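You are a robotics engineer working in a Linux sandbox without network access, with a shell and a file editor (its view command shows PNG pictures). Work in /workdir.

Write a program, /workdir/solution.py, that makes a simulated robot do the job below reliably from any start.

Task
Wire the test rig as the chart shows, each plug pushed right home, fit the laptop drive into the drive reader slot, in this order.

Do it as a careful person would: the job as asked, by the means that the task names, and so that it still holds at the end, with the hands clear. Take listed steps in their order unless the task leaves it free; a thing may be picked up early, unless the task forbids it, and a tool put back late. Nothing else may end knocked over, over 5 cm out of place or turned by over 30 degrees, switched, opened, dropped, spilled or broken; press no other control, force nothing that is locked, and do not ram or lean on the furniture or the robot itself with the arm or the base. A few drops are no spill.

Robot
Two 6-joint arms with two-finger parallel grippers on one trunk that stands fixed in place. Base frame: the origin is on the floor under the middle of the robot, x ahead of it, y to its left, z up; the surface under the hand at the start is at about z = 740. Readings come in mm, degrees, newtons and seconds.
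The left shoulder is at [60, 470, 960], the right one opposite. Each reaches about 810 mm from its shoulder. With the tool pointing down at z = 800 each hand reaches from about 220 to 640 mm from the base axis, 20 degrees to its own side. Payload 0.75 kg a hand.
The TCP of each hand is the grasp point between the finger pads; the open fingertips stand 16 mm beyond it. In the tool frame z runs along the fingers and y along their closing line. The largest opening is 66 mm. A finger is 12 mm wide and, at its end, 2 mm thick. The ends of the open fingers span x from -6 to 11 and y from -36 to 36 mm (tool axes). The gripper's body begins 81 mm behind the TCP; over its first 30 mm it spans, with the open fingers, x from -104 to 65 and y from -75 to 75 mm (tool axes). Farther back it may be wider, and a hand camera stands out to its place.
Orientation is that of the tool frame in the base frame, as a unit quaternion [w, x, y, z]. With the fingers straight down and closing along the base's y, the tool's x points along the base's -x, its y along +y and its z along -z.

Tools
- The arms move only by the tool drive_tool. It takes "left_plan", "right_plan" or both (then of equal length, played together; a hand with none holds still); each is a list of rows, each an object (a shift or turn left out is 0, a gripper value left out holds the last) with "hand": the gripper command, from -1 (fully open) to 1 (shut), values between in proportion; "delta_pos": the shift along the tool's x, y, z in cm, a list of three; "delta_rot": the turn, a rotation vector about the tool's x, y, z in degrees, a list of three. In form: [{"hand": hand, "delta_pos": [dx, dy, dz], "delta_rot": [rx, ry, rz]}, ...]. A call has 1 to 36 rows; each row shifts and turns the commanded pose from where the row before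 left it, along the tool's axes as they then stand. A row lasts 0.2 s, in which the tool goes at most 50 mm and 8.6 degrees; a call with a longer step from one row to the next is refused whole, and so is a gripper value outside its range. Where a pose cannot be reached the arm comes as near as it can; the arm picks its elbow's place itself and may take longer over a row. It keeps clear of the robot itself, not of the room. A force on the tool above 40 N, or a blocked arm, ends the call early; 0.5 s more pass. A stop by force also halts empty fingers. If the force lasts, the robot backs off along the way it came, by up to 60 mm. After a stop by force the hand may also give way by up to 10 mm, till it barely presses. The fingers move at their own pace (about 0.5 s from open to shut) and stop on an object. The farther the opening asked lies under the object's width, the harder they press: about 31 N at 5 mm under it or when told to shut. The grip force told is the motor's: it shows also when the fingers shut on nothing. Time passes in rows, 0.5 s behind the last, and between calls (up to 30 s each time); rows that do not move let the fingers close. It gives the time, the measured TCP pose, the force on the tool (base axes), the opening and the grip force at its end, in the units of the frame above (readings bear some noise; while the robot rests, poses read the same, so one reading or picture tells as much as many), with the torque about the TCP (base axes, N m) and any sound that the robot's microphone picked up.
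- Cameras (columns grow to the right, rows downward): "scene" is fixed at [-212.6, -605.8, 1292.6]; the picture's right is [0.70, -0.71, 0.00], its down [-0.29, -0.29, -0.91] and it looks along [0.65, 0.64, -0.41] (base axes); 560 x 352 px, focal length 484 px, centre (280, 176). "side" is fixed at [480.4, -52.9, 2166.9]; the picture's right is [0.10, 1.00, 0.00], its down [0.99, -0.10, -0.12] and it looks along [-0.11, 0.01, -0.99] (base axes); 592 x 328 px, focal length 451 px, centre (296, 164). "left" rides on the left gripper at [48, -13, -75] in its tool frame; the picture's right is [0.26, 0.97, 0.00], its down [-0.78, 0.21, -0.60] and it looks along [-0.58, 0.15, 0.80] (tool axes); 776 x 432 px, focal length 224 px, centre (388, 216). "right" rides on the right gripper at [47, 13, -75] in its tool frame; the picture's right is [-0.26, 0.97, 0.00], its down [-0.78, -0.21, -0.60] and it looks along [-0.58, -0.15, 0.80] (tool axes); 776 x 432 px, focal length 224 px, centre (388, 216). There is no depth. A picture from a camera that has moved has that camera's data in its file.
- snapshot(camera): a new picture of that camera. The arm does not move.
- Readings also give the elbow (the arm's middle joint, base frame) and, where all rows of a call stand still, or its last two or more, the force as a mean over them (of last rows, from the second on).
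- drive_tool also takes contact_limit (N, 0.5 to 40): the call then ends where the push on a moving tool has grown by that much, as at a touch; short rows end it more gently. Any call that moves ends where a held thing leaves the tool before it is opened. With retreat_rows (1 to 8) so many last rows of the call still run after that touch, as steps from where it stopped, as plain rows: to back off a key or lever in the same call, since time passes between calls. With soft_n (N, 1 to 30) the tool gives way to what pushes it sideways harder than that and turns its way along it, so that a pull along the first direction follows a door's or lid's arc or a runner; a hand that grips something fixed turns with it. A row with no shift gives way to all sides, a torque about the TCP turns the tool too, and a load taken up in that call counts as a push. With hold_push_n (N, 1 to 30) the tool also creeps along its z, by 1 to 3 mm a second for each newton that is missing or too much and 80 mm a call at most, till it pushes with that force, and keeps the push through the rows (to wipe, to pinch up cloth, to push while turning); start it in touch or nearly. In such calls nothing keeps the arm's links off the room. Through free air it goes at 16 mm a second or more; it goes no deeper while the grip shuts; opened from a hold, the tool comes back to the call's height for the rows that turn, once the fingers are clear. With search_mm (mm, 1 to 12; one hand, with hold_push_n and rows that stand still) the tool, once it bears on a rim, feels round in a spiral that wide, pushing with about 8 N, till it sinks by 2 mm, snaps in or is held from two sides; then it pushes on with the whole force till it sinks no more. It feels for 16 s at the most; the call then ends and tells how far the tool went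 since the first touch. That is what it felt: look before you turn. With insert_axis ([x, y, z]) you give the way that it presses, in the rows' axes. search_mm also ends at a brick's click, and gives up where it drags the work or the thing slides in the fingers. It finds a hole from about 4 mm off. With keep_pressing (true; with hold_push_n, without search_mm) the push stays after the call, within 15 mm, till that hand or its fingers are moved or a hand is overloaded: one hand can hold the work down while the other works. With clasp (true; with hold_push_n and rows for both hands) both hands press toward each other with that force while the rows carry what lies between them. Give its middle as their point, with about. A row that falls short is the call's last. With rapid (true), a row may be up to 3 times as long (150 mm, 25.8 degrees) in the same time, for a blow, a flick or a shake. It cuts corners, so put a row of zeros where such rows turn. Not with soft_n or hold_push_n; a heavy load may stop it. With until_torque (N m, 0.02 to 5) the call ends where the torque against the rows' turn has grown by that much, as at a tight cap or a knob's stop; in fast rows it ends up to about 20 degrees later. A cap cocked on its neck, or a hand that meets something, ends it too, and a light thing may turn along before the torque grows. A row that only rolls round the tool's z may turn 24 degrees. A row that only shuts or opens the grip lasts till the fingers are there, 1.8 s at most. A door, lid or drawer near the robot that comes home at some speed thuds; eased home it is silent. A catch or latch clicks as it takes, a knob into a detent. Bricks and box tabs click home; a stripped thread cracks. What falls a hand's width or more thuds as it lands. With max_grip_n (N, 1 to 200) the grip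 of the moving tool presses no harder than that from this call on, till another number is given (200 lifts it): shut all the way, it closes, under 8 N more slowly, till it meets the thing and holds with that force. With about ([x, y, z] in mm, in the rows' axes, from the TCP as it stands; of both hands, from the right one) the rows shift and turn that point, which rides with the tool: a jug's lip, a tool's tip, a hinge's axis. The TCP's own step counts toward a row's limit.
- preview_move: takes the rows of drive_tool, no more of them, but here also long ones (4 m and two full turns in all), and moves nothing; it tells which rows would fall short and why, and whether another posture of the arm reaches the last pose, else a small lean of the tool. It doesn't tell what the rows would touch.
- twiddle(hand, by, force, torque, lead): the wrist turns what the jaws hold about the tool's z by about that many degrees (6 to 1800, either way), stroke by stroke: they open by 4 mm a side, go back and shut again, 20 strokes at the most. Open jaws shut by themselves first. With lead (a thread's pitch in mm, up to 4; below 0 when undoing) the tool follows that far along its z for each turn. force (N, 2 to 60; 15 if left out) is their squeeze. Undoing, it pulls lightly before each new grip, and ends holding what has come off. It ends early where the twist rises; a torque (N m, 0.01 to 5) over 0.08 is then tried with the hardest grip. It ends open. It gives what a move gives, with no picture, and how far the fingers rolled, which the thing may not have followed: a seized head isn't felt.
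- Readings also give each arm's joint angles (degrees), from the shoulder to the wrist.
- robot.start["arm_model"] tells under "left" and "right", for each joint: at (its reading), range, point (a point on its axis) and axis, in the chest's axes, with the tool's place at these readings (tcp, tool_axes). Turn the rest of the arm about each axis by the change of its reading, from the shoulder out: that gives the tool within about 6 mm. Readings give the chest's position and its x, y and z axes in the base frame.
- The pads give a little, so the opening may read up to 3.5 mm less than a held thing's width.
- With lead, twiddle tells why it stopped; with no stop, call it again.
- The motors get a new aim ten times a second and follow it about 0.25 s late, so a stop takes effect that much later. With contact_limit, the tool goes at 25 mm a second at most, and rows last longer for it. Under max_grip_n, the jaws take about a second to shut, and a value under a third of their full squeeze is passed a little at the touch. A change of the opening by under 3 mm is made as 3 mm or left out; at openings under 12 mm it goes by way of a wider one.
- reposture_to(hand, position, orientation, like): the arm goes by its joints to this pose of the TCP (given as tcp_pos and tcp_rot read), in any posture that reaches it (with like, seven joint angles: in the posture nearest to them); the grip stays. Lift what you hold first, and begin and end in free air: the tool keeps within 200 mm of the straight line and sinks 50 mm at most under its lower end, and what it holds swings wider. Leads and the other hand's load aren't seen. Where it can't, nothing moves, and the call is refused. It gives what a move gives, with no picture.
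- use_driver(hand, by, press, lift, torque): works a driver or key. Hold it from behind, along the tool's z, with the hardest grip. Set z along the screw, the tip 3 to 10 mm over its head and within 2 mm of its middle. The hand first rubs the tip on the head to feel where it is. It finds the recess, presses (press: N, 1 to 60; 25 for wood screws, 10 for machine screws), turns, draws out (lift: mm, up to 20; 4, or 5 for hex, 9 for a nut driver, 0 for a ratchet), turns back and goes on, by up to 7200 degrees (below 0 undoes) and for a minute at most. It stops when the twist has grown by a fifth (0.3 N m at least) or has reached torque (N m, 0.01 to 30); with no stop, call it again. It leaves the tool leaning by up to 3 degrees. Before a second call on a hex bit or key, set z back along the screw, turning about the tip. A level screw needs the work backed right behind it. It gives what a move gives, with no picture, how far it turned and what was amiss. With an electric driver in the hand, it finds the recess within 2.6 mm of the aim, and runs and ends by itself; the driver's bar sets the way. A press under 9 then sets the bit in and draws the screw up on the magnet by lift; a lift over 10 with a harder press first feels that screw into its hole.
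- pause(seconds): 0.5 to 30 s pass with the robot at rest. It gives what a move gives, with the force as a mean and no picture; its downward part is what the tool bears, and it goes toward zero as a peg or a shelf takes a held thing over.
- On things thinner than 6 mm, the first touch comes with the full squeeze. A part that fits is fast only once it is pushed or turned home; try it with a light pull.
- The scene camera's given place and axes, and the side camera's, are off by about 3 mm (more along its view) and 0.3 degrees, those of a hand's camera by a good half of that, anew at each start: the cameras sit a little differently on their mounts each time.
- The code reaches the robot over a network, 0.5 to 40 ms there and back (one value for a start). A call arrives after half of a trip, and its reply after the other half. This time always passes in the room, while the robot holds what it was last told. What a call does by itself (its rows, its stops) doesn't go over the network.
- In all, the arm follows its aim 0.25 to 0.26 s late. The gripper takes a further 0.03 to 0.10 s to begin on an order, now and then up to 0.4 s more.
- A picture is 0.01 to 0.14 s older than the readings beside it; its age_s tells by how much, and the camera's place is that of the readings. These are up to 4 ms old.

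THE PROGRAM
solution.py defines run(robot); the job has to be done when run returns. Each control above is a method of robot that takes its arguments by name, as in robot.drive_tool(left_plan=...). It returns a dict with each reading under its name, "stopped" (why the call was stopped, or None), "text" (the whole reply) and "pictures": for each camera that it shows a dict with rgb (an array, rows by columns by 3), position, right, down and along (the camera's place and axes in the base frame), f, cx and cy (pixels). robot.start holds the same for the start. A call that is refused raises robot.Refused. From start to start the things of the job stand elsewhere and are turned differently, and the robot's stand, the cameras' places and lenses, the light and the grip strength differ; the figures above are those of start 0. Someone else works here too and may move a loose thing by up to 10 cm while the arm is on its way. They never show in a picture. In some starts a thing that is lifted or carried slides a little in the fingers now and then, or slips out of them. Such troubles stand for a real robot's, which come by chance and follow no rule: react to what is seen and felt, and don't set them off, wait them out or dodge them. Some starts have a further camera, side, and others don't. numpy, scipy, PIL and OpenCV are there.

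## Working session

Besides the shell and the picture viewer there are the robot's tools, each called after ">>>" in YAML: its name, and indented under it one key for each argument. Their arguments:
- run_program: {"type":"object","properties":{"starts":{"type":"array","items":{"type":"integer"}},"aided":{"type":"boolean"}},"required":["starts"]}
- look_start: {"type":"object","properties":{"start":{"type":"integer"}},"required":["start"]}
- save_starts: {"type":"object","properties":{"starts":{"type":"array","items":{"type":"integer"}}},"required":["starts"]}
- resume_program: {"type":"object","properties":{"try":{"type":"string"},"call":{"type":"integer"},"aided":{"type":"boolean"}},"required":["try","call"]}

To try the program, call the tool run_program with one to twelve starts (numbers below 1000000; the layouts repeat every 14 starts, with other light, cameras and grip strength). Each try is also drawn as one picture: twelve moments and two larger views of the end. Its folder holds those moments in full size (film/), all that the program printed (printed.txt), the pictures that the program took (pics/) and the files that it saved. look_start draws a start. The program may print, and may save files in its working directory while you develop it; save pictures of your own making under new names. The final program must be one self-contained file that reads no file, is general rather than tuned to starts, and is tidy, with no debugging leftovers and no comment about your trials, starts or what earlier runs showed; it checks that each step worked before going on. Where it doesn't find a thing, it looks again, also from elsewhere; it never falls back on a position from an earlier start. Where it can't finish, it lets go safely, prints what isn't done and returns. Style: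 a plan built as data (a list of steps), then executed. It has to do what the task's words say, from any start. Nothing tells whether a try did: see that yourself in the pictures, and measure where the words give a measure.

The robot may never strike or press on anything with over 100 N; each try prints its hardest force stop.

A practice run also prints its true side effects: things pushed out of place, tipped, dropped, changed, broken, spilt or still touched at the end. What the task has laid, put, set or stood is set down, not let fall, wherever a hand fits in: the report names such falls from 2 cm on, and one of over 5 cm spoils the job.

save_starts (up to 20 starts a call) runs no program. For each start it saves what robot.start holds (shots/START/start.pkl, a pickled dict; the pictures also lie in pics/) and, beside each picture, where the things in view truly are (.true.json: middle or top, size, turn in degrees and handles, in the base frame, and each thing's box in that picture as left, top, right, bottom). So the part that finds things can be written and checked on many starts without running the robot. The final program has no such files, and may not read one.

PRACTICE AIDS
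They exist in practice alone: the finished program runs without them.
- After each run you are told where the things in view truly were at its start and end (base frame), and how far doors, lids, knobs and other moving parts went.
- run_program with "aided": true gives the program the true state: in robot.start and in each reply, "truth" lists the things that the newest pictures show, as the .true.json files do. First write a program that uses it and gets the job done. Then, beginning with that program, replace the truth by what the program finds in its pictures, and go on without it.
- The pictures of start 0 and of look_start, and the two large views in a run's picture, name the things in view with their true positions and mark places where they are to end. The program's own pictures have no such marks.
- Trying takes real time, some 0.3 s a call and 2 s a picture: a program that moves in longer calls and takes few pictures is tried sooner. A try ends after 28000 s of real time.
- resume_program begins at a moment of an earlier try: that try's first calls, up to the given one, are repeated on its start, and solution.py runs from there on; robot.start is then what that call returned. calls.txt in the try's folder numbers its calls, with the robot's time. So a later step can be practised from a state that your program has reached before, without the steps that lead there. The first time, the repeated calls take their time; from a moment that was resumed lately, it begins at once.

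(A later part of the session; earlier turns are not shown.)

View /workdir/tmp/f.png

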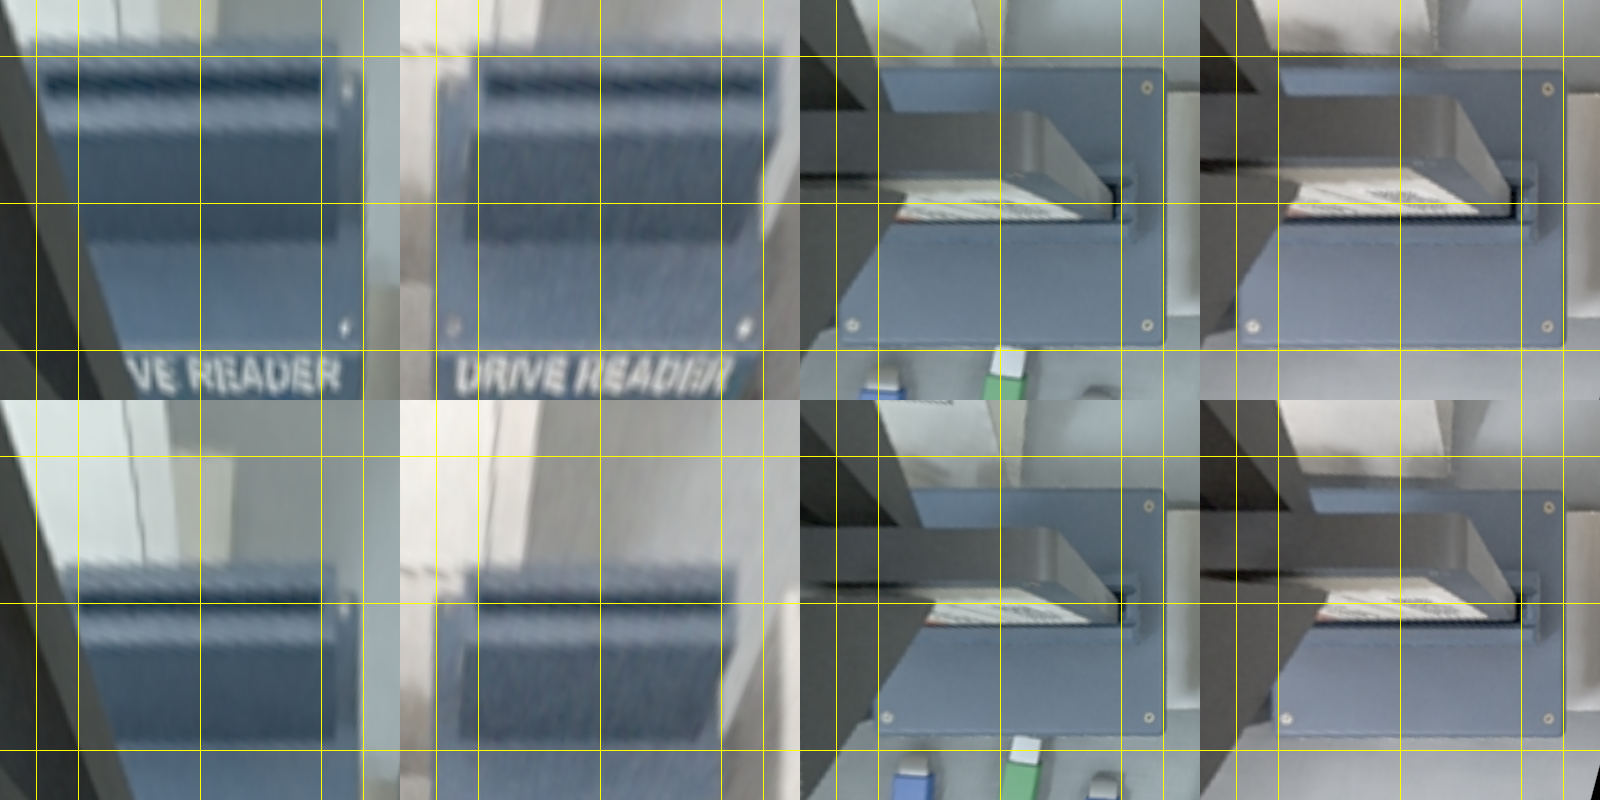

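```bash
cd /workdir && ls && ls src runs && cat build.py && cat src/a_base.py
```

```text
an1.py
an10.py
an11.py
an12.py
an13.py
an14.py
an15.py
an16.py
an17.py
an18.py
an19.py
an2.py
an3.py
an4.py
an5.py
an6.py
an7.py
an8.py
an9.py
bm1.py
bm2.py
bm3.py
bm4.py
build.py
core.py
dat.py
e1.py
e2.py
e3.py
e4.py
e5.py
e6.py
explib.py
fing1.py
fing2.py
fing3.py
kin.py
mkink.py
pics
runs
shots
solution.py
src
start0
t1.py
tmp
tools.py
runs:
002_start0
003_start0
003_start2
003_start5
004_start1
004_start3
004_start4
004_start6
004_start7
004_start8
005_start10
005_start4
006_start0
006_start1
007_start0
008_start0
009_start14
010_start14
011_start14
012_start3
013_start100
013_start104
013_start107
013_start112
013_start113
014_start0
015_start0
016_start0

src:
a_base.py
b_rig.py
c_arm.py
d_plug.py
ink.txt
x_dbg.txt
import glob,sys
s=''.join(open(f).read() for f in sorted(glob.glob('/workdir/src/[a-y]_*.py'))).replace('@INK@',open('/workdir/src/ink.txt').read())
open('/workdir/core.py','w').write(s)
if len(sys.argv)>1: open('/workdir/solution.py','w').write((s+''.join(open(f).read() for f in sys.argv[1:])).rstrip()+'\n')
"""Wire the test rig as its chart shows, then fit the laptop drive into the drive reader slot.

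All places are in the rig's frame, in mm: x runs into the devices' fronts (which lie in x = 0), y along the
rig to the left (the drive reader's socket is at y = 0) and z up from the bench top. The hand cameras find
this frame from the lettering on the fronts, which also calibrates the arms as they work.
"""
import base64
import itertools
from collections import namedtuple
from functools import cached_property

import cv2
import numpy as np
from scipy.spatial.transform import Rotation

# ----------------------------------------------------------------------------------------------- geometry

EX, EY, EZ = np.eye(3)
DOWN = np.diag([-1.0, 1.0, -1.0])


def turn(vector):
    """Rotation matrix of a rotation vector in degrees."""
    return cv2.Rodrigues(np.radians(np.asarray(vector, float)))[0]


def turn_of(matrix):
    """Rotation vector in degrees of a rotation matrix."""
    return np.degrees(Rotation.from_matrix(matrix).as_rotvec())


def norm(vector):
    return float(np.linalg.norm(vector))


def unit(vector):
    return np.asarray(vector, float) / max(norm(vector), 1e-9)


def wrap(angle):
    return (angle + 180.0) % 360.0 - 180.0


def heading(vector):
    return float(np.degrees(np.arctan2(vector[1], vector[0])))


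def hand_axes(lean, yaw=0.0):
    """Tool axes with the fingers leaning forward from straight down, then turned about the vertical."""
    return turn(EZ * yaw) @ turn(-EY * lean) @ DOWN


class Pose:
    """A rigid placement: axes R (as columns) and origin p."""

    def __init__(self, R=np.eye(3), p=(0, 0, 0)):
        self.R, self.p = np.array(R, float), np.array(p, float)

    def __matmul__(self, other):
        return Pose(self.R @ other.R, self.R @ other.p + self.p)

    def __call__(self, points):
        return np.asarray(points, float) @ self.R.T + self.p

    @property
    def inv(self):
        return Pose(self.R.T, -self.R.T @ self.p)

    def moved(self, shift=(0, 0, 0), by=(0, 0, 0)):
        """Shifted, and turned about its own origin, along the outer frame's axes."""
        return Pose(turn(by) @ self.R, self.p + shift)

    def minus(self, other):
        """The six numbers for which other.moved() gives this pose."""
        return np.r_[self.p - other.p, turn_of(self.R @ other.R.T)]


def jacobian(function, x, step=1e-3):
    value = function(x)
    return value, np.stack([(function(x + d) - value) / step for d in np.eye(len(x)) * step], -1)


class View:
    """A picture with its camera's pose in the rig's frame."""

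    def __init__(self, picture, pose):
        self.rgb = np.asarray(picture["rgb"], np.float32)
        self.grey = self.rgb @ np.float32([0.3, 0.55, 0.15])
        self.f = picture["f"]
        self.centre = np.array([picture["cx"], picture["cy"]]) - 0.5
        self.pose = pose
        self.free = np.ones(self.grey.shape, bool)
        self.located = False

    def project(self, points, pose=None):
        pose = pose or self.pose
        local = (np.asarray(points, float) - pose.p) @ pose.R
        return self.centre + self.f * local[..., :2] / np.maximum(local[..., 2:], 1e-3)

    def rays(self, pixels):
        flat = (np.asarray(pixels, float) - self.centre) / self.f
        return np.concatenate([flat, np.ones_like(flat[..., :1])], -1) @ self.pose.R.T

    def on_plane(self, pixels, axis, level):
        rays = self.rays(pixels)
        return self.pose.p + rays * ((level - self.pose.p[axis]) / rays[..., axis])[..., None]

    def sample(self, image, pixels, outside=0):
        flat = np.clip(pixels, -9, 4000).astype(np.float32)
        if flat.ndim == 2:
            return self.sample(image, flat[None], outside)[0]
        return cv2.remap(image, flat[..., 0], flat[..., 1], cv2.INTER_LINEAR, borderValue=(outside,) * 3)

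    @cached_property
    def white(self):
        """The colour of the bare bench top."""
        spots = np.array([(x, y, 0) for x in range(-190, -15, 8) for y in range(-150, 560, 8)], float)
        pixels = self.project(spots)
        colours = self.sample(self.rgb, pixels)[self.sees(pixels)]
        return np.median(colours, 0) if len(colours) > 10 else np.float32([110, 110, 110])

    def sees(self, pixels):
        return self.sample(self.free.astype(np.float32), pixels) > 0.99


def strokes(start, end, count, trim=0.1):
    """Short pieces, as pairs of points, spread along a straight edge."""
    start, end = np.asarray(start, float), np.asarray(end, float)
    shares = np.linspace(trim, 1 - trim, count)[:, None, None] + np.array([0, 0.01])[:, None]
    return start + shares * (end - start)


Fit = namedtuple("Fit", "x cover found")


def fit_outline(view, shade, outline, spread):
    """Lay an outline on the edges of a shade image, which falls by about 1 from inside it to outside.

    outline(x) gives strokes in pixels, clockwise as seen; x is expected within spread of zero. The fit tells
    for each stroke whether it found its edge (1), missed it (0) or was hidden (nan).
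    """
    x, chance = np.zeros(len(spread)), np.random.default_rng(0)
    for scatter, reach in ((1.0, 24), (0.4, 12), (0.15, 6), (0, 3), (0, 2), (0, 2)):
        pairs, J = jacobian(outline, x)
        along = pairs[:, 1] - pairs[:, 0]
        along /= np.linalg.norm(along, axis=1, keepdims=True) + 1e-9
        outward = along[:, ::-1] * [1, -1]
        J = np.einsum("ni,nia->na", outward, J[:, 0])
        steps = np.arange(-reach - 1, reach + 1.1, 0.5)
        grid = pairs[:, :1] + steps[:, None] * outward[:, None]
        profile = sum(view.sample(shade, grid + k * along[:, None]) for k in (-1, 0, 1)) / 3
        clear = view.sees(grid)
        fall = (profile[:, :-4] - profile[:, 4:]) * (clear[:, :-4] & clear[:, 4:])
        rows, middle = np.arange(len(fall)), 2 * reach
        if scatter:
            trials = np.vstack([0 * x, chance.normal(size=(3000, len(x))) * spread * scatter])
            merit = cv2.GaussianBlur(np.minimum(np.maximum(fall, 0), 0.4), (0, 0), 0.5 + 3 * scatter, sigmaY=0.01)
            merit[:, [0, -1]] = 0
            cells = np.clip(np.round(2 * J @ trials.T).astype(int) + middle, 0, 2 * middle)
            prior = (((x + trials) / spread) ** 2).sum(1)
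            x = x + trials[np.argmax(merit[rows[:, None], cells].mean(0) - 0.002 * prior)]
            continue
        peak = np.argmax(fall * np.exp(-(steps[2:-2] / (1.5 * reach)) ** 2), 1).clip(1, 2 * middle - 1)
        before, top, after = (fall[rows, peak + k] for k in (-1, 0, 1))
        miss = steps[peak + 2] + 0.5 * np.clip((before - after) / (2 * (before + after - 2 * top) - 1e-6), -1, 1)
        seen = clear[:, middle - 2:middle + 7].all(1)
        weight = seen * np.clip(top / 0.3, 0, 1) ** 2 * (top > 0.08) / 0.4 ** 2
        step = 0 * x
        for slack in (2.0, 1.0, 0.7, 0.7):
            trust = weight / (1 + ((miss - J @ step) / slack) ** 2) ** 2
            H = (J.T * trust) @ J + np.diag(spread ** -2.0)
            step = np.linalg.solve(H, J.T @ (trust * miss) - x / spread ** 2)
        x = x + step
    return Fit(x, np.linalg.inv(H), np.where(seen, (top > 0.1) & (np.abs(miss - J @ step) < 0.9), np.nan))
```

```bash
cd /workdir && cat src/b_rig.py src/c_arm.py
```

```text
# ------------------------------------------------------------------------------------------------ the rig

SOCKET_Z = 38.0
Device = namedtuple("Device", "left right top shade ink")
DEVICES = {
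    "monitor": Device(558, 410, 71, 42, 185),
    "power unit": Device(391, 309, 81, 136, 36),
    "test computer": Device(289, 71, 76, 65, 165),
    "drive reader": Device(49, -49, 71, 54, 165),
    "router": Device(-71, -169, 71, 135, 36),
}
Socket = namedtuple("Socket", "y width height")
SOCKETS = {
    ("monitor", "VIDEO"): Socket(440, 15.2, 5.6),
    ("power unit", "12 V"): Socket(371, 6.5, None),
    ("power unit", "19 V"): Socket(329, 6.5, None),
    ("test computer", "VIDEO"): Socket(264, 15.2, 5.6),
    ("test computer", "DC IN"): Socket(222, 6.5, None),
    ("test computer", "USB 2"): Socket(180, 13.2, 5.6),
    ("test computer", "USB 3"): Socket(138, 13.2, 5.6),
    ("test computer", "LAN"): Socket(96, 12.9, 9.1),
    ("drive reader", "DATA"): Socket(0, 13.2, 5.6),
    ("router", "LAN"): Socket(-96, 12.9, 9.1),
    ("router", "WAN"): Socket(-144, 12.9, 9.1),
}
LETTERING = """
@INK@
"""


class Fronts:
    """A drawing of the devices' fronts, by which a hand camera finds where it is."""

    LEFT, TOP, STEP = 570.0, 88.0, 0.5

    def __init__(self):
        ink = cv2.imdecode(np.frombuffer(base64.b64decode(LETTERING), np.uint8), cv2.IMREAD_GRAYSCALE) > 0
        y, z = np.meshgrid(self.LEFT - 0.25 * np.arange(ink.shape[1]), self.TOP - 0.25 * np.arange(ink.shape[0]))
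        fine = np.full(ink.shape, 90, np.float32)
        for device in DEVICES.values():
            face = (y < device.left + 3) & (y > device.right - 3)
            fine[face] = np.where(ink[face], device.ink, device.shade)
        for socket in SOCKETS.values():
            across, up = np.abs(y - socket.y), np.abs(z - SOCKET_Z)
            beyond = (np.maximum(across - socket.width / 2, up - socket.height / 2) if socket.height
                      else np.hypot(across, up) - socket.width / 2)
            for rim, shade in ((0.6, 125), (0.0, 33)):
                fine += (shade - fine) * np.clip(0.5 - (beyond - rim) / 0.25, 0, 1).astype(np.float32)
        self.drawing = cv2.GaussianBlur(fine, (0, 0), 0.8)[::2, ::2]
        self.grid = np.stack([0 * y, y, z], -1)[::2, ::2]
        self.patches = [self._window(s.y, SOCKET_Z, s.width + 5, (s.height or s.width) + 4) for s in SOCKETS.values()]
        words = cv2.morphologyEx(ink.astype(np.uint8), cv2.MORPH_CLOSE, np.ones((1, 25), np.uint8))
        for left, top, width, height, _ in cv2.connectedComponentsWithStats(words)[2][1:] / 4:
            headroom = 1.5 if top > 28 else 0.0
            for middle in np.linspace(left + 4.5, left + width - 4.5, max(2, int(width / 6))):
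                self.patches.append(self._window(self.LEFT - middle, self.TOP - top - (height + 1.5 - headroom) / 2,
                                                 12, height + 1.5 + headroom))
        self.middles = np.array([self.grid[patch].mean((0, 1)) for patch in self.patches])
        self.sift = cv2.SIFT_create(contrastThreshold=0.02)
        self.keys = self.sift.detectAndCompute(cv2.GaussianBlur(self.drawing, (0, 0), 1.0).astype(np.uint8), None)

    def _window(self, y, z, width, height):
        rows = np.round((self.TOP - z + np.array([-height, height]) / 2) / self.STEP).astype(int)
        columns = np.round((self.LEFT - y + np.array([-width, width]) / 2) / self.STEP).astype(int)
        return slice(rows[0], rows[1] + 1), slice(columns[0], columns[1] + 1)

    def _flatten(self, view, pose, margin):
        """The picture as it falls on the plane of the fronts, with a margin of so many cells all round."""
        corner = np.array([0, self.LEFT, self.TOP]) + (EY + EZ) * margin * self.STEP
        lens = np.array([[view.f, 0, view.centre[0]], [0, view.f, view.centre[1]], [0, 0, 1]])
        warp = lens @ pose.R.T @ np.c_[-EY * self.STEP, -EZ * self.STEP, corner - pose.p]
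        size = self.drawing.shape[1] + 2 * margin, self.drawing.shape[0] + 2 * margin
        return cv2.warpPerspective(view.grey, warp, size, flags=cv2.INTER_CUBIC | cv2.WARP_INVERSE_MAP), corner

    def _match(self, view, pose, reach):
        """For each patch in sight: its place, where it shows on the plane, and how well it fits there."""
        margin = int(reach / self.STEP) + 2
        flat, _ = self._flatten(view, pose, margin)
        pixels = view.project(self.middles, pose)
        blurs = [1 / np.maximum(np.linalg.norm(view.project(self.middles + axis, pose) - pixels, axis=1), 0.05)
                 for axis in (EY, EZ)]
        usable = (blurs[0] < 2.2) & (blurs[1] < 2.6)
        for dy, dz in itertools.product((-1, 1), repeat=2):
            usable &= view.sees(view.project(self.middles + [0, 5 * dy, 4 * dz], pose))
        found = []
        for k in np.flatnonzero(usable):
            rows, columns = self.patches[k]
            wide = self.drawing[rows.start - 8:rows.stop + 8, columns.start - 8:columns.stop + 8]
            patch = cv2.GaussianBlur(wide, (0, 0), 1.2 * blurs[0][k], sigmaY=1.2 * blurs[1][k])[8:-8, 8:-8]
            area = flat[rows.start:rows.stop + 2 * margin, columns.start:columns.stop + 2 * margin]
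            score = cv2.matchTemplate(area, patch, cv2.TM_CCOEFF_NORMED)
            r, c = np.unravel_index(np.argmax(score), score.shape)
            if score[r, c] > 0.72 and 0 < r < 2 * margin and 0 < c < 2 * margin:
                offset = [(a - b) / (2 * (a + b - 2 * top) - 1e-9)
                          for a, top, b in (score[r, c - 1:c + 2], score[r - 1:r + 2, c])]
                shift = (np.array([0, c + offset[0], r + offset[1]]) - [0, margin, margin]) * self.STEP
                found.append((self.middles[k], self.middles[k] - shift, score[r, c]))
        return [np.array(column) for column in zip(*found)]

    @staticmethod
    def _consensus(places, shown, tolerance):
        """The largest set of matches that one shift, turn and stretch of the plane explains."""
        a, b = places[:, 1] + 1j * places[:, 2], shown[:, 1] + 1j * shown[:, 2]
        i, j = np.triu_indices(len(a))
        apart = np.abs(a[i] - a[j]) > 12
        factor = np.where(apart, (b[i] - b[j]) / np.where(apart, a[i] - a[j], 1), 1)
        miss = np.abs(b[i, None] + factor[:, None] * (a - a[i, None]) - b)
        agree = (miss < tolerance + 0.015 * np.abs(a - a[i, None])) & (np.abs(factor - 1) < 0.3)[:, None]
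        return agree[np.argmax(agree.sum(1))]

    @staticmethod
    def _solve(view, prior, spread, pose, places, pixels, noise):
        """The camera pose that best fits the matches and the prior, its covariance, and the matches kept."""
        x = pose.minus(prior)
        for slack in (30, 10, 5, 3, 2.5, 2.5):
            miss, J = jacobian(lambda v: (view.project(places, prior.moved(v[:3], v[3:])) - pixels) / noise[:, None], x)
            weight = 1 / (1 + (miss ** 2).sum(1) / slack ** 2) ** 2
            H = np.einsum("n,nia,nib->ab", weight, J, J) + np.diag(spread ** -2.0)
            x = x - np.linalg.solve(H, np.einsum("n,nia,ni->a", weight, J, miss) + x / spread ** 2)
        return prior.moved(x[:3], x[3:]), np.linalg.inv(H), weight > 0.2

    def locate(self, view, doubt):
        """Correct the view's pose, which may be so many mm off. Tells whether the fronts were recognised."""
        prior = pose = view.pose
        spread = np.repeat([doubt, doubt / 3], 3).astype(float)
        for reach in (3 + 2 * doubt, 2.5, 1.5):
            found = self._match(view, pose, reach)
            if not found or len(found[0]) < 4:
                return False
            keep = self._consensus(found[0], found[1], 1.2) if reach > 3 else slice(None)
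            places, shown, score = (column[keep] for column in found)
            pose, cover, kept = self._solve(view, prior, spread, pose, places, view.project(shown, pose),
                                            0.12 + 1.5 * (1 - score))
        if kept.sum() < 5 or np.ptp(places[kept, 1]) < 20 or score[kept].mean() < 0.82:
            return False
        view.pose, view.cover, view.matches, view.located = pose, cover, places[kept], True
        return True

    def search(self, view):
        """Like locate, for a view whose pose is only roughly known."""
        margin = 150
        flat, corner = self._flatten(view, view.pose, margin)
        keys, marks = self.sift.detectAndCompute(np.clip(flat, 0, 255).astype(np.uint8), None)
        if marks is None or len(keys) < 10:
            return False
        pairs = [m for near in cv2.BFMatcher().knnMatch(self.keys[1], marks, k=2) for m in near
                 if abs(wrap(self.keys[0][m.queryIdx].angle - keys[m.trainIdx].angle)) < 20
                 and 0.7 < self.keys[0][m.queryIdx].size / keys[m.trainIdx].size < 1.4]
        pairs = sorted(pairs, key=lambda m: m.distance)[:160]
        if len(pairs) < 8:
            return False
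        places = [0, self.LEFT, self.TOP] - self.STEP * np.array([(0, *self.keys[0][m.queryIdx].pt) for m in pairs])
        shown = corner - self.STEP * np.array([(0, *keys[m.trainIdx].pt) for m in pairs])
        keep = self._consensus(places, shown, 1.5)
        rough = view.pose
        prior = rough.moved((places - shown)[keep].mean(0))
        view.pose = self._solve(view, prior, np.repeat([25.0, 4.0], 3), prior, places[keep],
                                view.project(shown[keep]), np.full(keep.sum(), 0.7))[0]
        if self.locate(view, 4) and self.locate(view, 4) and len(view.matches) >= 12:
            return True
        view.pose, view.located = rough, False
        return False


# ----------------------------------------------------------------------------------------------- the arms

JOINTS = [0, 1, 3, 4, 5, 6]
STIFFNESS = np.array([4.3, 4.3, 4.8, 1.2, 3.0, 1.0])  # N m per degree
WORKING_POSTURE = np.array([52.0, 42, 87, -45, 37, 87])
BENCH_Z = 740.0
TIP_Z, TIP_X = 15.6, (-1.1, 8.7)
MOUNTS = {"left": Pose(turn([-31.15, -24.0, 72.43]), [47.3, -12.5, -75.4]),
          "right": Pose(turn([-25.67, -33.38, 100.78]), [47.3, 12.5, -75.4])}
FINGER = [np.array(piece, float) for piece in (
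    [(8.7, 0, 15.6), (-1.1, 0, 15.6), (8.7, 2.3, 15.6), (18.7, 22.7, -33), (-27, 7.3, -56), (6, 7, -58)],
    [(x, y, z) for x, z in ((25, -58), (28, -50), (25, -41), (18, -36), (8, -35), (-1, -43)) for y in (5, 26.5)],
    list(itertools.product((-23, 18.5), (8, 29), (-49, -68))))]


class Trouble(Exception):
    """A step that cannot be done."""


class Arm:
    """One arm with its hand camera.

    Its joint readings are a few degrees off and its camera a few mm; both errors, and the rig's place, are
    estimated from every picture in which the fronts are recognised. Its joints trail their command by
    friction, so each move first takes up that play in the direction in which the joint is to go.
    """

    def __init__(self, robot, side):
        self.robot, self.side, start = robot, side, robot.start
        self.sign = 1 if side == "left" else -1
        model = start["arm_model"][side]
        chest = Pose(np.transpose(start["chest axes"]), start["chest position"])
        self.zero, self.limits = np.array(model["at"])[JOINTS], np.array(model["range"])[JOINTS]
        self.pivots = chest(np.array(model["point"])[JOINTS])
        self.axes = np.array([chest.R @ unit(model["axis"][k]) for k in JOINTS])
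        self.home = chest @ Pose(turn(turn_of(np.transpose(model["tool_axes"]))), model["tcp"])
        self.state = np.r_[np.zeros(12), 500, -220, BENCH_Z, 0]
        self.cover = np.diag(np.r_[1.5, 1.5, 1.5, 4, 1.5, 2.5, 1, 1, 3, 0.2, 0.2, 0.2, 30, 100, 5, 1] ** 2)
        self.grip = -1.0
        self.lag = np.zeros(6)
        self.note(start)
        self.seen_at = self.q

    def chain(self, q):
        """The tool's pose in the base frame at these joint angles, and each joint's axis and pivot."""
        pose, axes, pivots = Pose(), [], []
        for axis, pivot, angle in zip(self.axes, self.pivots, q - self.zero):
            axes.append(pose.R @ axis)
            pivots.append(pose(pivot))
            R = turn(axis * angle)
            pose = pose @ Pose(R, pivot - R @ pivot)
        return pose @ self.home, np.array(axes), np.array(pivots)

    def solve(self, target, q):
        """Joint angles near q for a pose in the base frame, and by how many mm they fall short of it."""
        scale = np.array([1, 1, 1, 3, 3, 3])
        for _ in range(40):
            pose, axes, pivots = self.chain(q)
            miss = target.minus(pose) * scale
            if norm(miss) < 0.02:
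                break
            J = np.vstack([np.radians(np.cross(axes, pose.p - pivots)).T, axes.T]) * scale[:, None]
            step = np.linalg.solve(J.T @ J + 0.02 * np.eye(6), J.T @ miss)
            q = np.clip(q + step * min(1, 25 / max(norm(step), 1e-9)), self.limits[:, 0] + 3, self.limits[:, 1] - 3)
        return q, norm(miss)

    def rig(self, state):
        return Pose(turn(EZ * state[15]), state[12:15])

    def mount(self, state):
        return MOUNTS[self.side] @ Pose(turn(state[9:12]), state[6:9])

    def tool_for(self, state):
        return self.rig(state).inv @ self.chain(self.q + state[:6])[0]

    @property
    def tool(self):
        return self.tool_for(self.state)

    def joints_for(self, target, q):
        q, short = self.solve(self.rig(self.state) @ target, q + self.state[:6])
        return q - self.state[:6], short

    def reaches(self, target):
        """Whether the tool gets to this pose with the elbow still well bent."""
        q, short = self.joints_for(target, WORKING_POSTURE)
        return short < 0.5 and q[2] > 48

    def play(self, q):
        """How far each joint's command is ahead of it while it turns down, and while it turns up."""
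        pose, axes, pivots = self.chain(q)
        ends = np.array([pivots[1], pivots[2], pivots[4], pose.p])
        levers = (ends[:-1] + ends[1:]) / 2 - pivots[1]
        load = abs(np.cross(np.array([0.8, 0.9, 0.9]) @ levers, EZ) @ axes[1]) * 9.81e-3
        return (np.array([-0.14, 0.9 - 0.3 * load, -0.55, -0.15, -0.15, -0.15]),
                np.array([0.17, 2.0 - 0.15 * load, 0.4, 0.15, 0.15, 0.15]))

    def note(self, reply):
        """Take in a reply's readings."""
        w, x, y, z = reply[self.side + "_tcp_rot"]
        read = Pose(Rotation.from_quat([x, y, z, w]).as_matrix(), reply[self.side + "_tcp_pos"])
        q = np.array(reply[self.side + "_joint angles"])[JOINTS]
        pose, axes, pivots = self.chain(q)
        J = np.vstack([np.radians(np.cross(axes, pose.p - pivots)).T, axes.T])
        self.q = q + np.linalg.solve(J.T @ J + np.eye(6), J.T @ read.minus(pose))
        self.opening = reply[self.side + "_opening"]
        self.force = np.array(reply[self.side + "_contact_force"])
        self.stopped = reply.get("stopped")
        self.reply = reply

    def drive(self, rows, **options):
        self.note(self.robot.drive_tool(**{self.side + "_plan": rows}, **options))
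        if "commanded pose is now the measured" in (self.stopped or ""):
            self.lag = np.mean(self.play(self.q), 0)

    def still(self, count):
        return [{"hand": self.grip}] * count

    def rows_for(self, step, longest):
        """Rows of so many mm at most that move the command by a step given in its own axes."""
        parts = int(max(norm(step.p), 4 * norm(turn_of(step.R))) / longest) + 1
        piece = turn_of(step.R) / parts
        return [{"hand": self.grip, "delta_pos": (turn(-piece * k) @ step.p / parts / 10).tolist(),
                 "delta_rot": piece.tolist()} for k in range(parts)]

    def open_to(self, width):
        self.grip = float(np.clip(1 - width / 33, -1, 1))
        self.drive(self.still(3))

    def go(self, *targets, pace=25.0, opening=None, **options):
        """Move the tool along straight lines through these poses, so many mm to a row, easing in at the end."""
        if opening is not None:
            self.grip = float(np.clip(1 - opening / 33, -1, 1))
        q, lag, pose = self.q, self.lag, self.tool
        aim, rows, ways = self.chain(q + lag)[0], [], np.zeros(6)
        for target in targets:
            left = np.inf
            while left > 0:
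                gap = target.minus(pose)
                length = max(norm(gap[:3]), 4 * norm(gap[3:]), 1e-6)
                stride = min(pace, max(0.5 * length, 2.0) if target is targets[-1] else pace)
                left, gap = length - stride, gap * min(1, stride / length)
                pose = pose.moved(gap[:3], gap[3:])
                wanted, short = self.joints_for(pose, q)
                if short > 2:
                    raise Trouble(f"the {self.side} arm cannot reach there")
                low, high = self.play(wanted)
                moves = np.abs(wanted - q) > 0.03
                ways = np.where(moves, np.sign(wanted - q), ways)
                lag = np.where(ways > 0, high, np.where(ways < 0, low, np.clip(lag, low, high)))
                q = np.where(moves, wanted, q)
                step = aim.inv @ self.chain(q + lag)[0]
                rows += self.rows_for(step, np.clip(1.5 * stride, 6, 32))
                aim = aim @ step
        rows += self.still(1)
        before, planned = self.q, q + lag
        for k in range(0, len(rows), 36):
            self.drive(rows[k:k + 36], **options)
            if self.stopped:
                break
        low, high = self.play(self.q)
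        turned = ways * (self.q - before) > 0.06
        self.lag = np.clip(np.where(turned, lag, planned - self.q), low - 0.3, high + 0.3)
        self.record(before, q, planned, ways)

    def record(self, *args):
        pass

    def shift(self, vector, point=(0, 0, 0), care=(1, 1, 1), pace=1.5, free=True):
        """Move a point that rides with the tool by a small step, without a commanded turn, which would jolt it."""
        pose, axes, pivots = self.chain(self.q)
        per_mm = np.linalg.inv(np.vstack([np.radians(np.cross(axes, pose.p - pivots)).T, axes.T]))[:, :3]
        true, axes, pivots = self.chain(self.q + self.state[:6])
        effect = np.radians(np.cross(axes, true(point) - pivots)) @ self.rig(self.state).R
        low, high = self.play(self.q)
        best, chance = np.asarray(vector, float), np.random.default_rng(0)
        for scatter in (8, 3, 1, 0.3):
            trials = np.vstack([best, best + scatter * chance.normal(size=(1500, 3))])
            lag = self.lag + trials @ per_mm.T
            moved = lag - np.clip(lag, low, high)
            cost = ((((moved @ effect - vector) * care) ** 2).sum(1) + 0.5 * ((moved @ axes) ** 2).sum(1)
                    + 0.005 * ((trials - vector) ** 2).sum(1))
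            best = trials[np.argmin(cost)]
        count = min(int(norm(best) / pace) + 1, 34)
        step = self.chain(self.q + self.lag)[0].R.T @ best / count / 10
        before, planned = self.q, self.q + self.lag + per_mm @ best
        self.drive([{"hand": self.grip, "delta_pos": step.tolist()}] * count + self.still(1))
        ways = np.sign(per_mm @ best)
        if free:
            edge = np.where(ways > 0, high, low)
            self.lag = np.where(ways * (self.q - before) > 0.1, edge, np.clip(planned - self.q, low, high))
        elif not self.stopped:
            self.lag = planned - self.q
        self.record(before, before + moved[np.argmin(cost)], planned, ways)  # dbg

    def press(self, force, point):
        """Push with this force through a point that rides with the tool, each joint's command leading by its share."""
        true, axes, pivots = self.chain(self.q + self.state[:6])
        force, levers = self.rig(self.state).R @ force, np.cross(axes, true(point) - pivots)
        ways = np.linalg.solve(np.vstack([np.radians(levers).T, axes.T]), np.r_[unit(force), 0, 0, 0])
        low, high = self.play(self.q)
        lag = low + (high - low) * np.clip(0.5 + ways / 0.06, 0, 1) + levers @ force / 1000 / STIFFNESS
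        step, planned = self.chain(self.q + self.lag)[0].inv @ self.chain(self.q + lag)[0], self.q + lag
        self.drive(self.rows_for(step, 3.0) + self.still(1))
        if not self.stopped:
            self.lag = planned - self.q

    def settle(self, place, point=(0, 0, 0), care=(1, 1, 1), within=0.6, tries=4):
        """Shift until a point that rides with the tool is so many mm from a place. Tells whether it got there."""
        for attempt in range(tries + 1):
            miss = place - self.tool(point)
            if norm(miss * care) < within:
                return True
            if attempt < tries:
                self.shift(miss, point, care)
        return False

    def update(self, miss, noise):
        """A Kalman step: miss(state) should be zero but for noise with this covariance."""
        state = self.state
        for _ in range(3):
            value, H = jacobian(miss, state)
            gain = self.cover @ H.T @ np.linalg.inv(H @ self.cover @ H.T + noise)
            state = self.state - gain @ (value + H @ (self.state - state))
        self.state, self.cover = state, self.cover - gain @ H @ self.cover

    def snapshot(self):
        """A picture with the camera's expected pose; the fingers are masked."""
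        view = View(self.robot.snapshot(camera=self.side)["pictures"][self.side], self.tool @ self.mount(self.state))
        hidden = np.zeros(view.grey.shape, np.uint8)
        for piece, side in itertools.product(FINGER, (-1, 1)):
            pixels = view.project((piece + EY * self.opening / 2) * [1, side, 1], self.mount(self.state))
            cv2.fillConvexPoly(hidden, cv2.convexHull(np.round(pixels.clip(-3000, 3000)).astype(np.int32)), 1)
        view.free = cv2.dilate(hidden, np.ones((3, 3), np.uint8)) == 0
        return view

    def find_fingers(self):
        """Measure the camera's place on its mount from the fingers' outline against a light background."""
        view = self.snapshot()
        view.free[:] = True
        front, back, base, ridge = (8.7, 0, 15.6), (-1.1, 0, 15.6), (-22.8, 6.1, -44.1), (13.8, 12.7, -9.1)
        edges = np.vstack([strokes(front, back, 6, 0.25), strokes(back, base, 14),
                           strokes(ridge, (8.7, 2.3, 15.6), 10)]) + EY * self.opening / 2
        edges = np.vstack([edges[:, ::-1], edges * [1, -1, 1]])
        spread = np.array([1, 1, 3.5, 0.2, 0.2, 0.2])
        fit = fit_outline(view, -view.grey / 60, lambda x: view.project(edges, self.mount(np.r_[np.zeros(6), x])),
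                          spread)
        if np.nanmean(fit.found) < 0.8:
            return False
        self.update(lambda state: state[6:12] - fit.x, 2 * fit.cover)
        return True

    def look(self, fronts):
        """A picture; where it shows the fronts, its pose and the arm's calibration are corrected by them."""
        view = self.snapshot()
        self.cover[:6, :6] += np.diag(0.03 ** 2 + (0.006 * np.abs(self.q - self.seen_at)) ** 2)
        self.seen_at = self.q
        camera = lambda state: self.tool_for(state) @ self.mount(state)
        H = jacobian(lambda state: camera(state)(EZ * 120), self.state)[1]
        doubt = 1.0 + 2 * np.sqrt(np.trace(H @ self.cover @ H.T))
        expected = view.pose
        if doubt < 12 and fronts.locate(view, doubt) or fronts.search(view):
            noise = 2 * view.cover + np.diag(np.repeat([0.2, 0.08], 3) ** 2)
            self.update(lambda state: camera(state).minus(view.pose), noise)
            view.surprise, view.raw = view.pose.minus(expected), view.pose
            view.pose = camera(self.state)
        view.doubt = doubt
        return view
```

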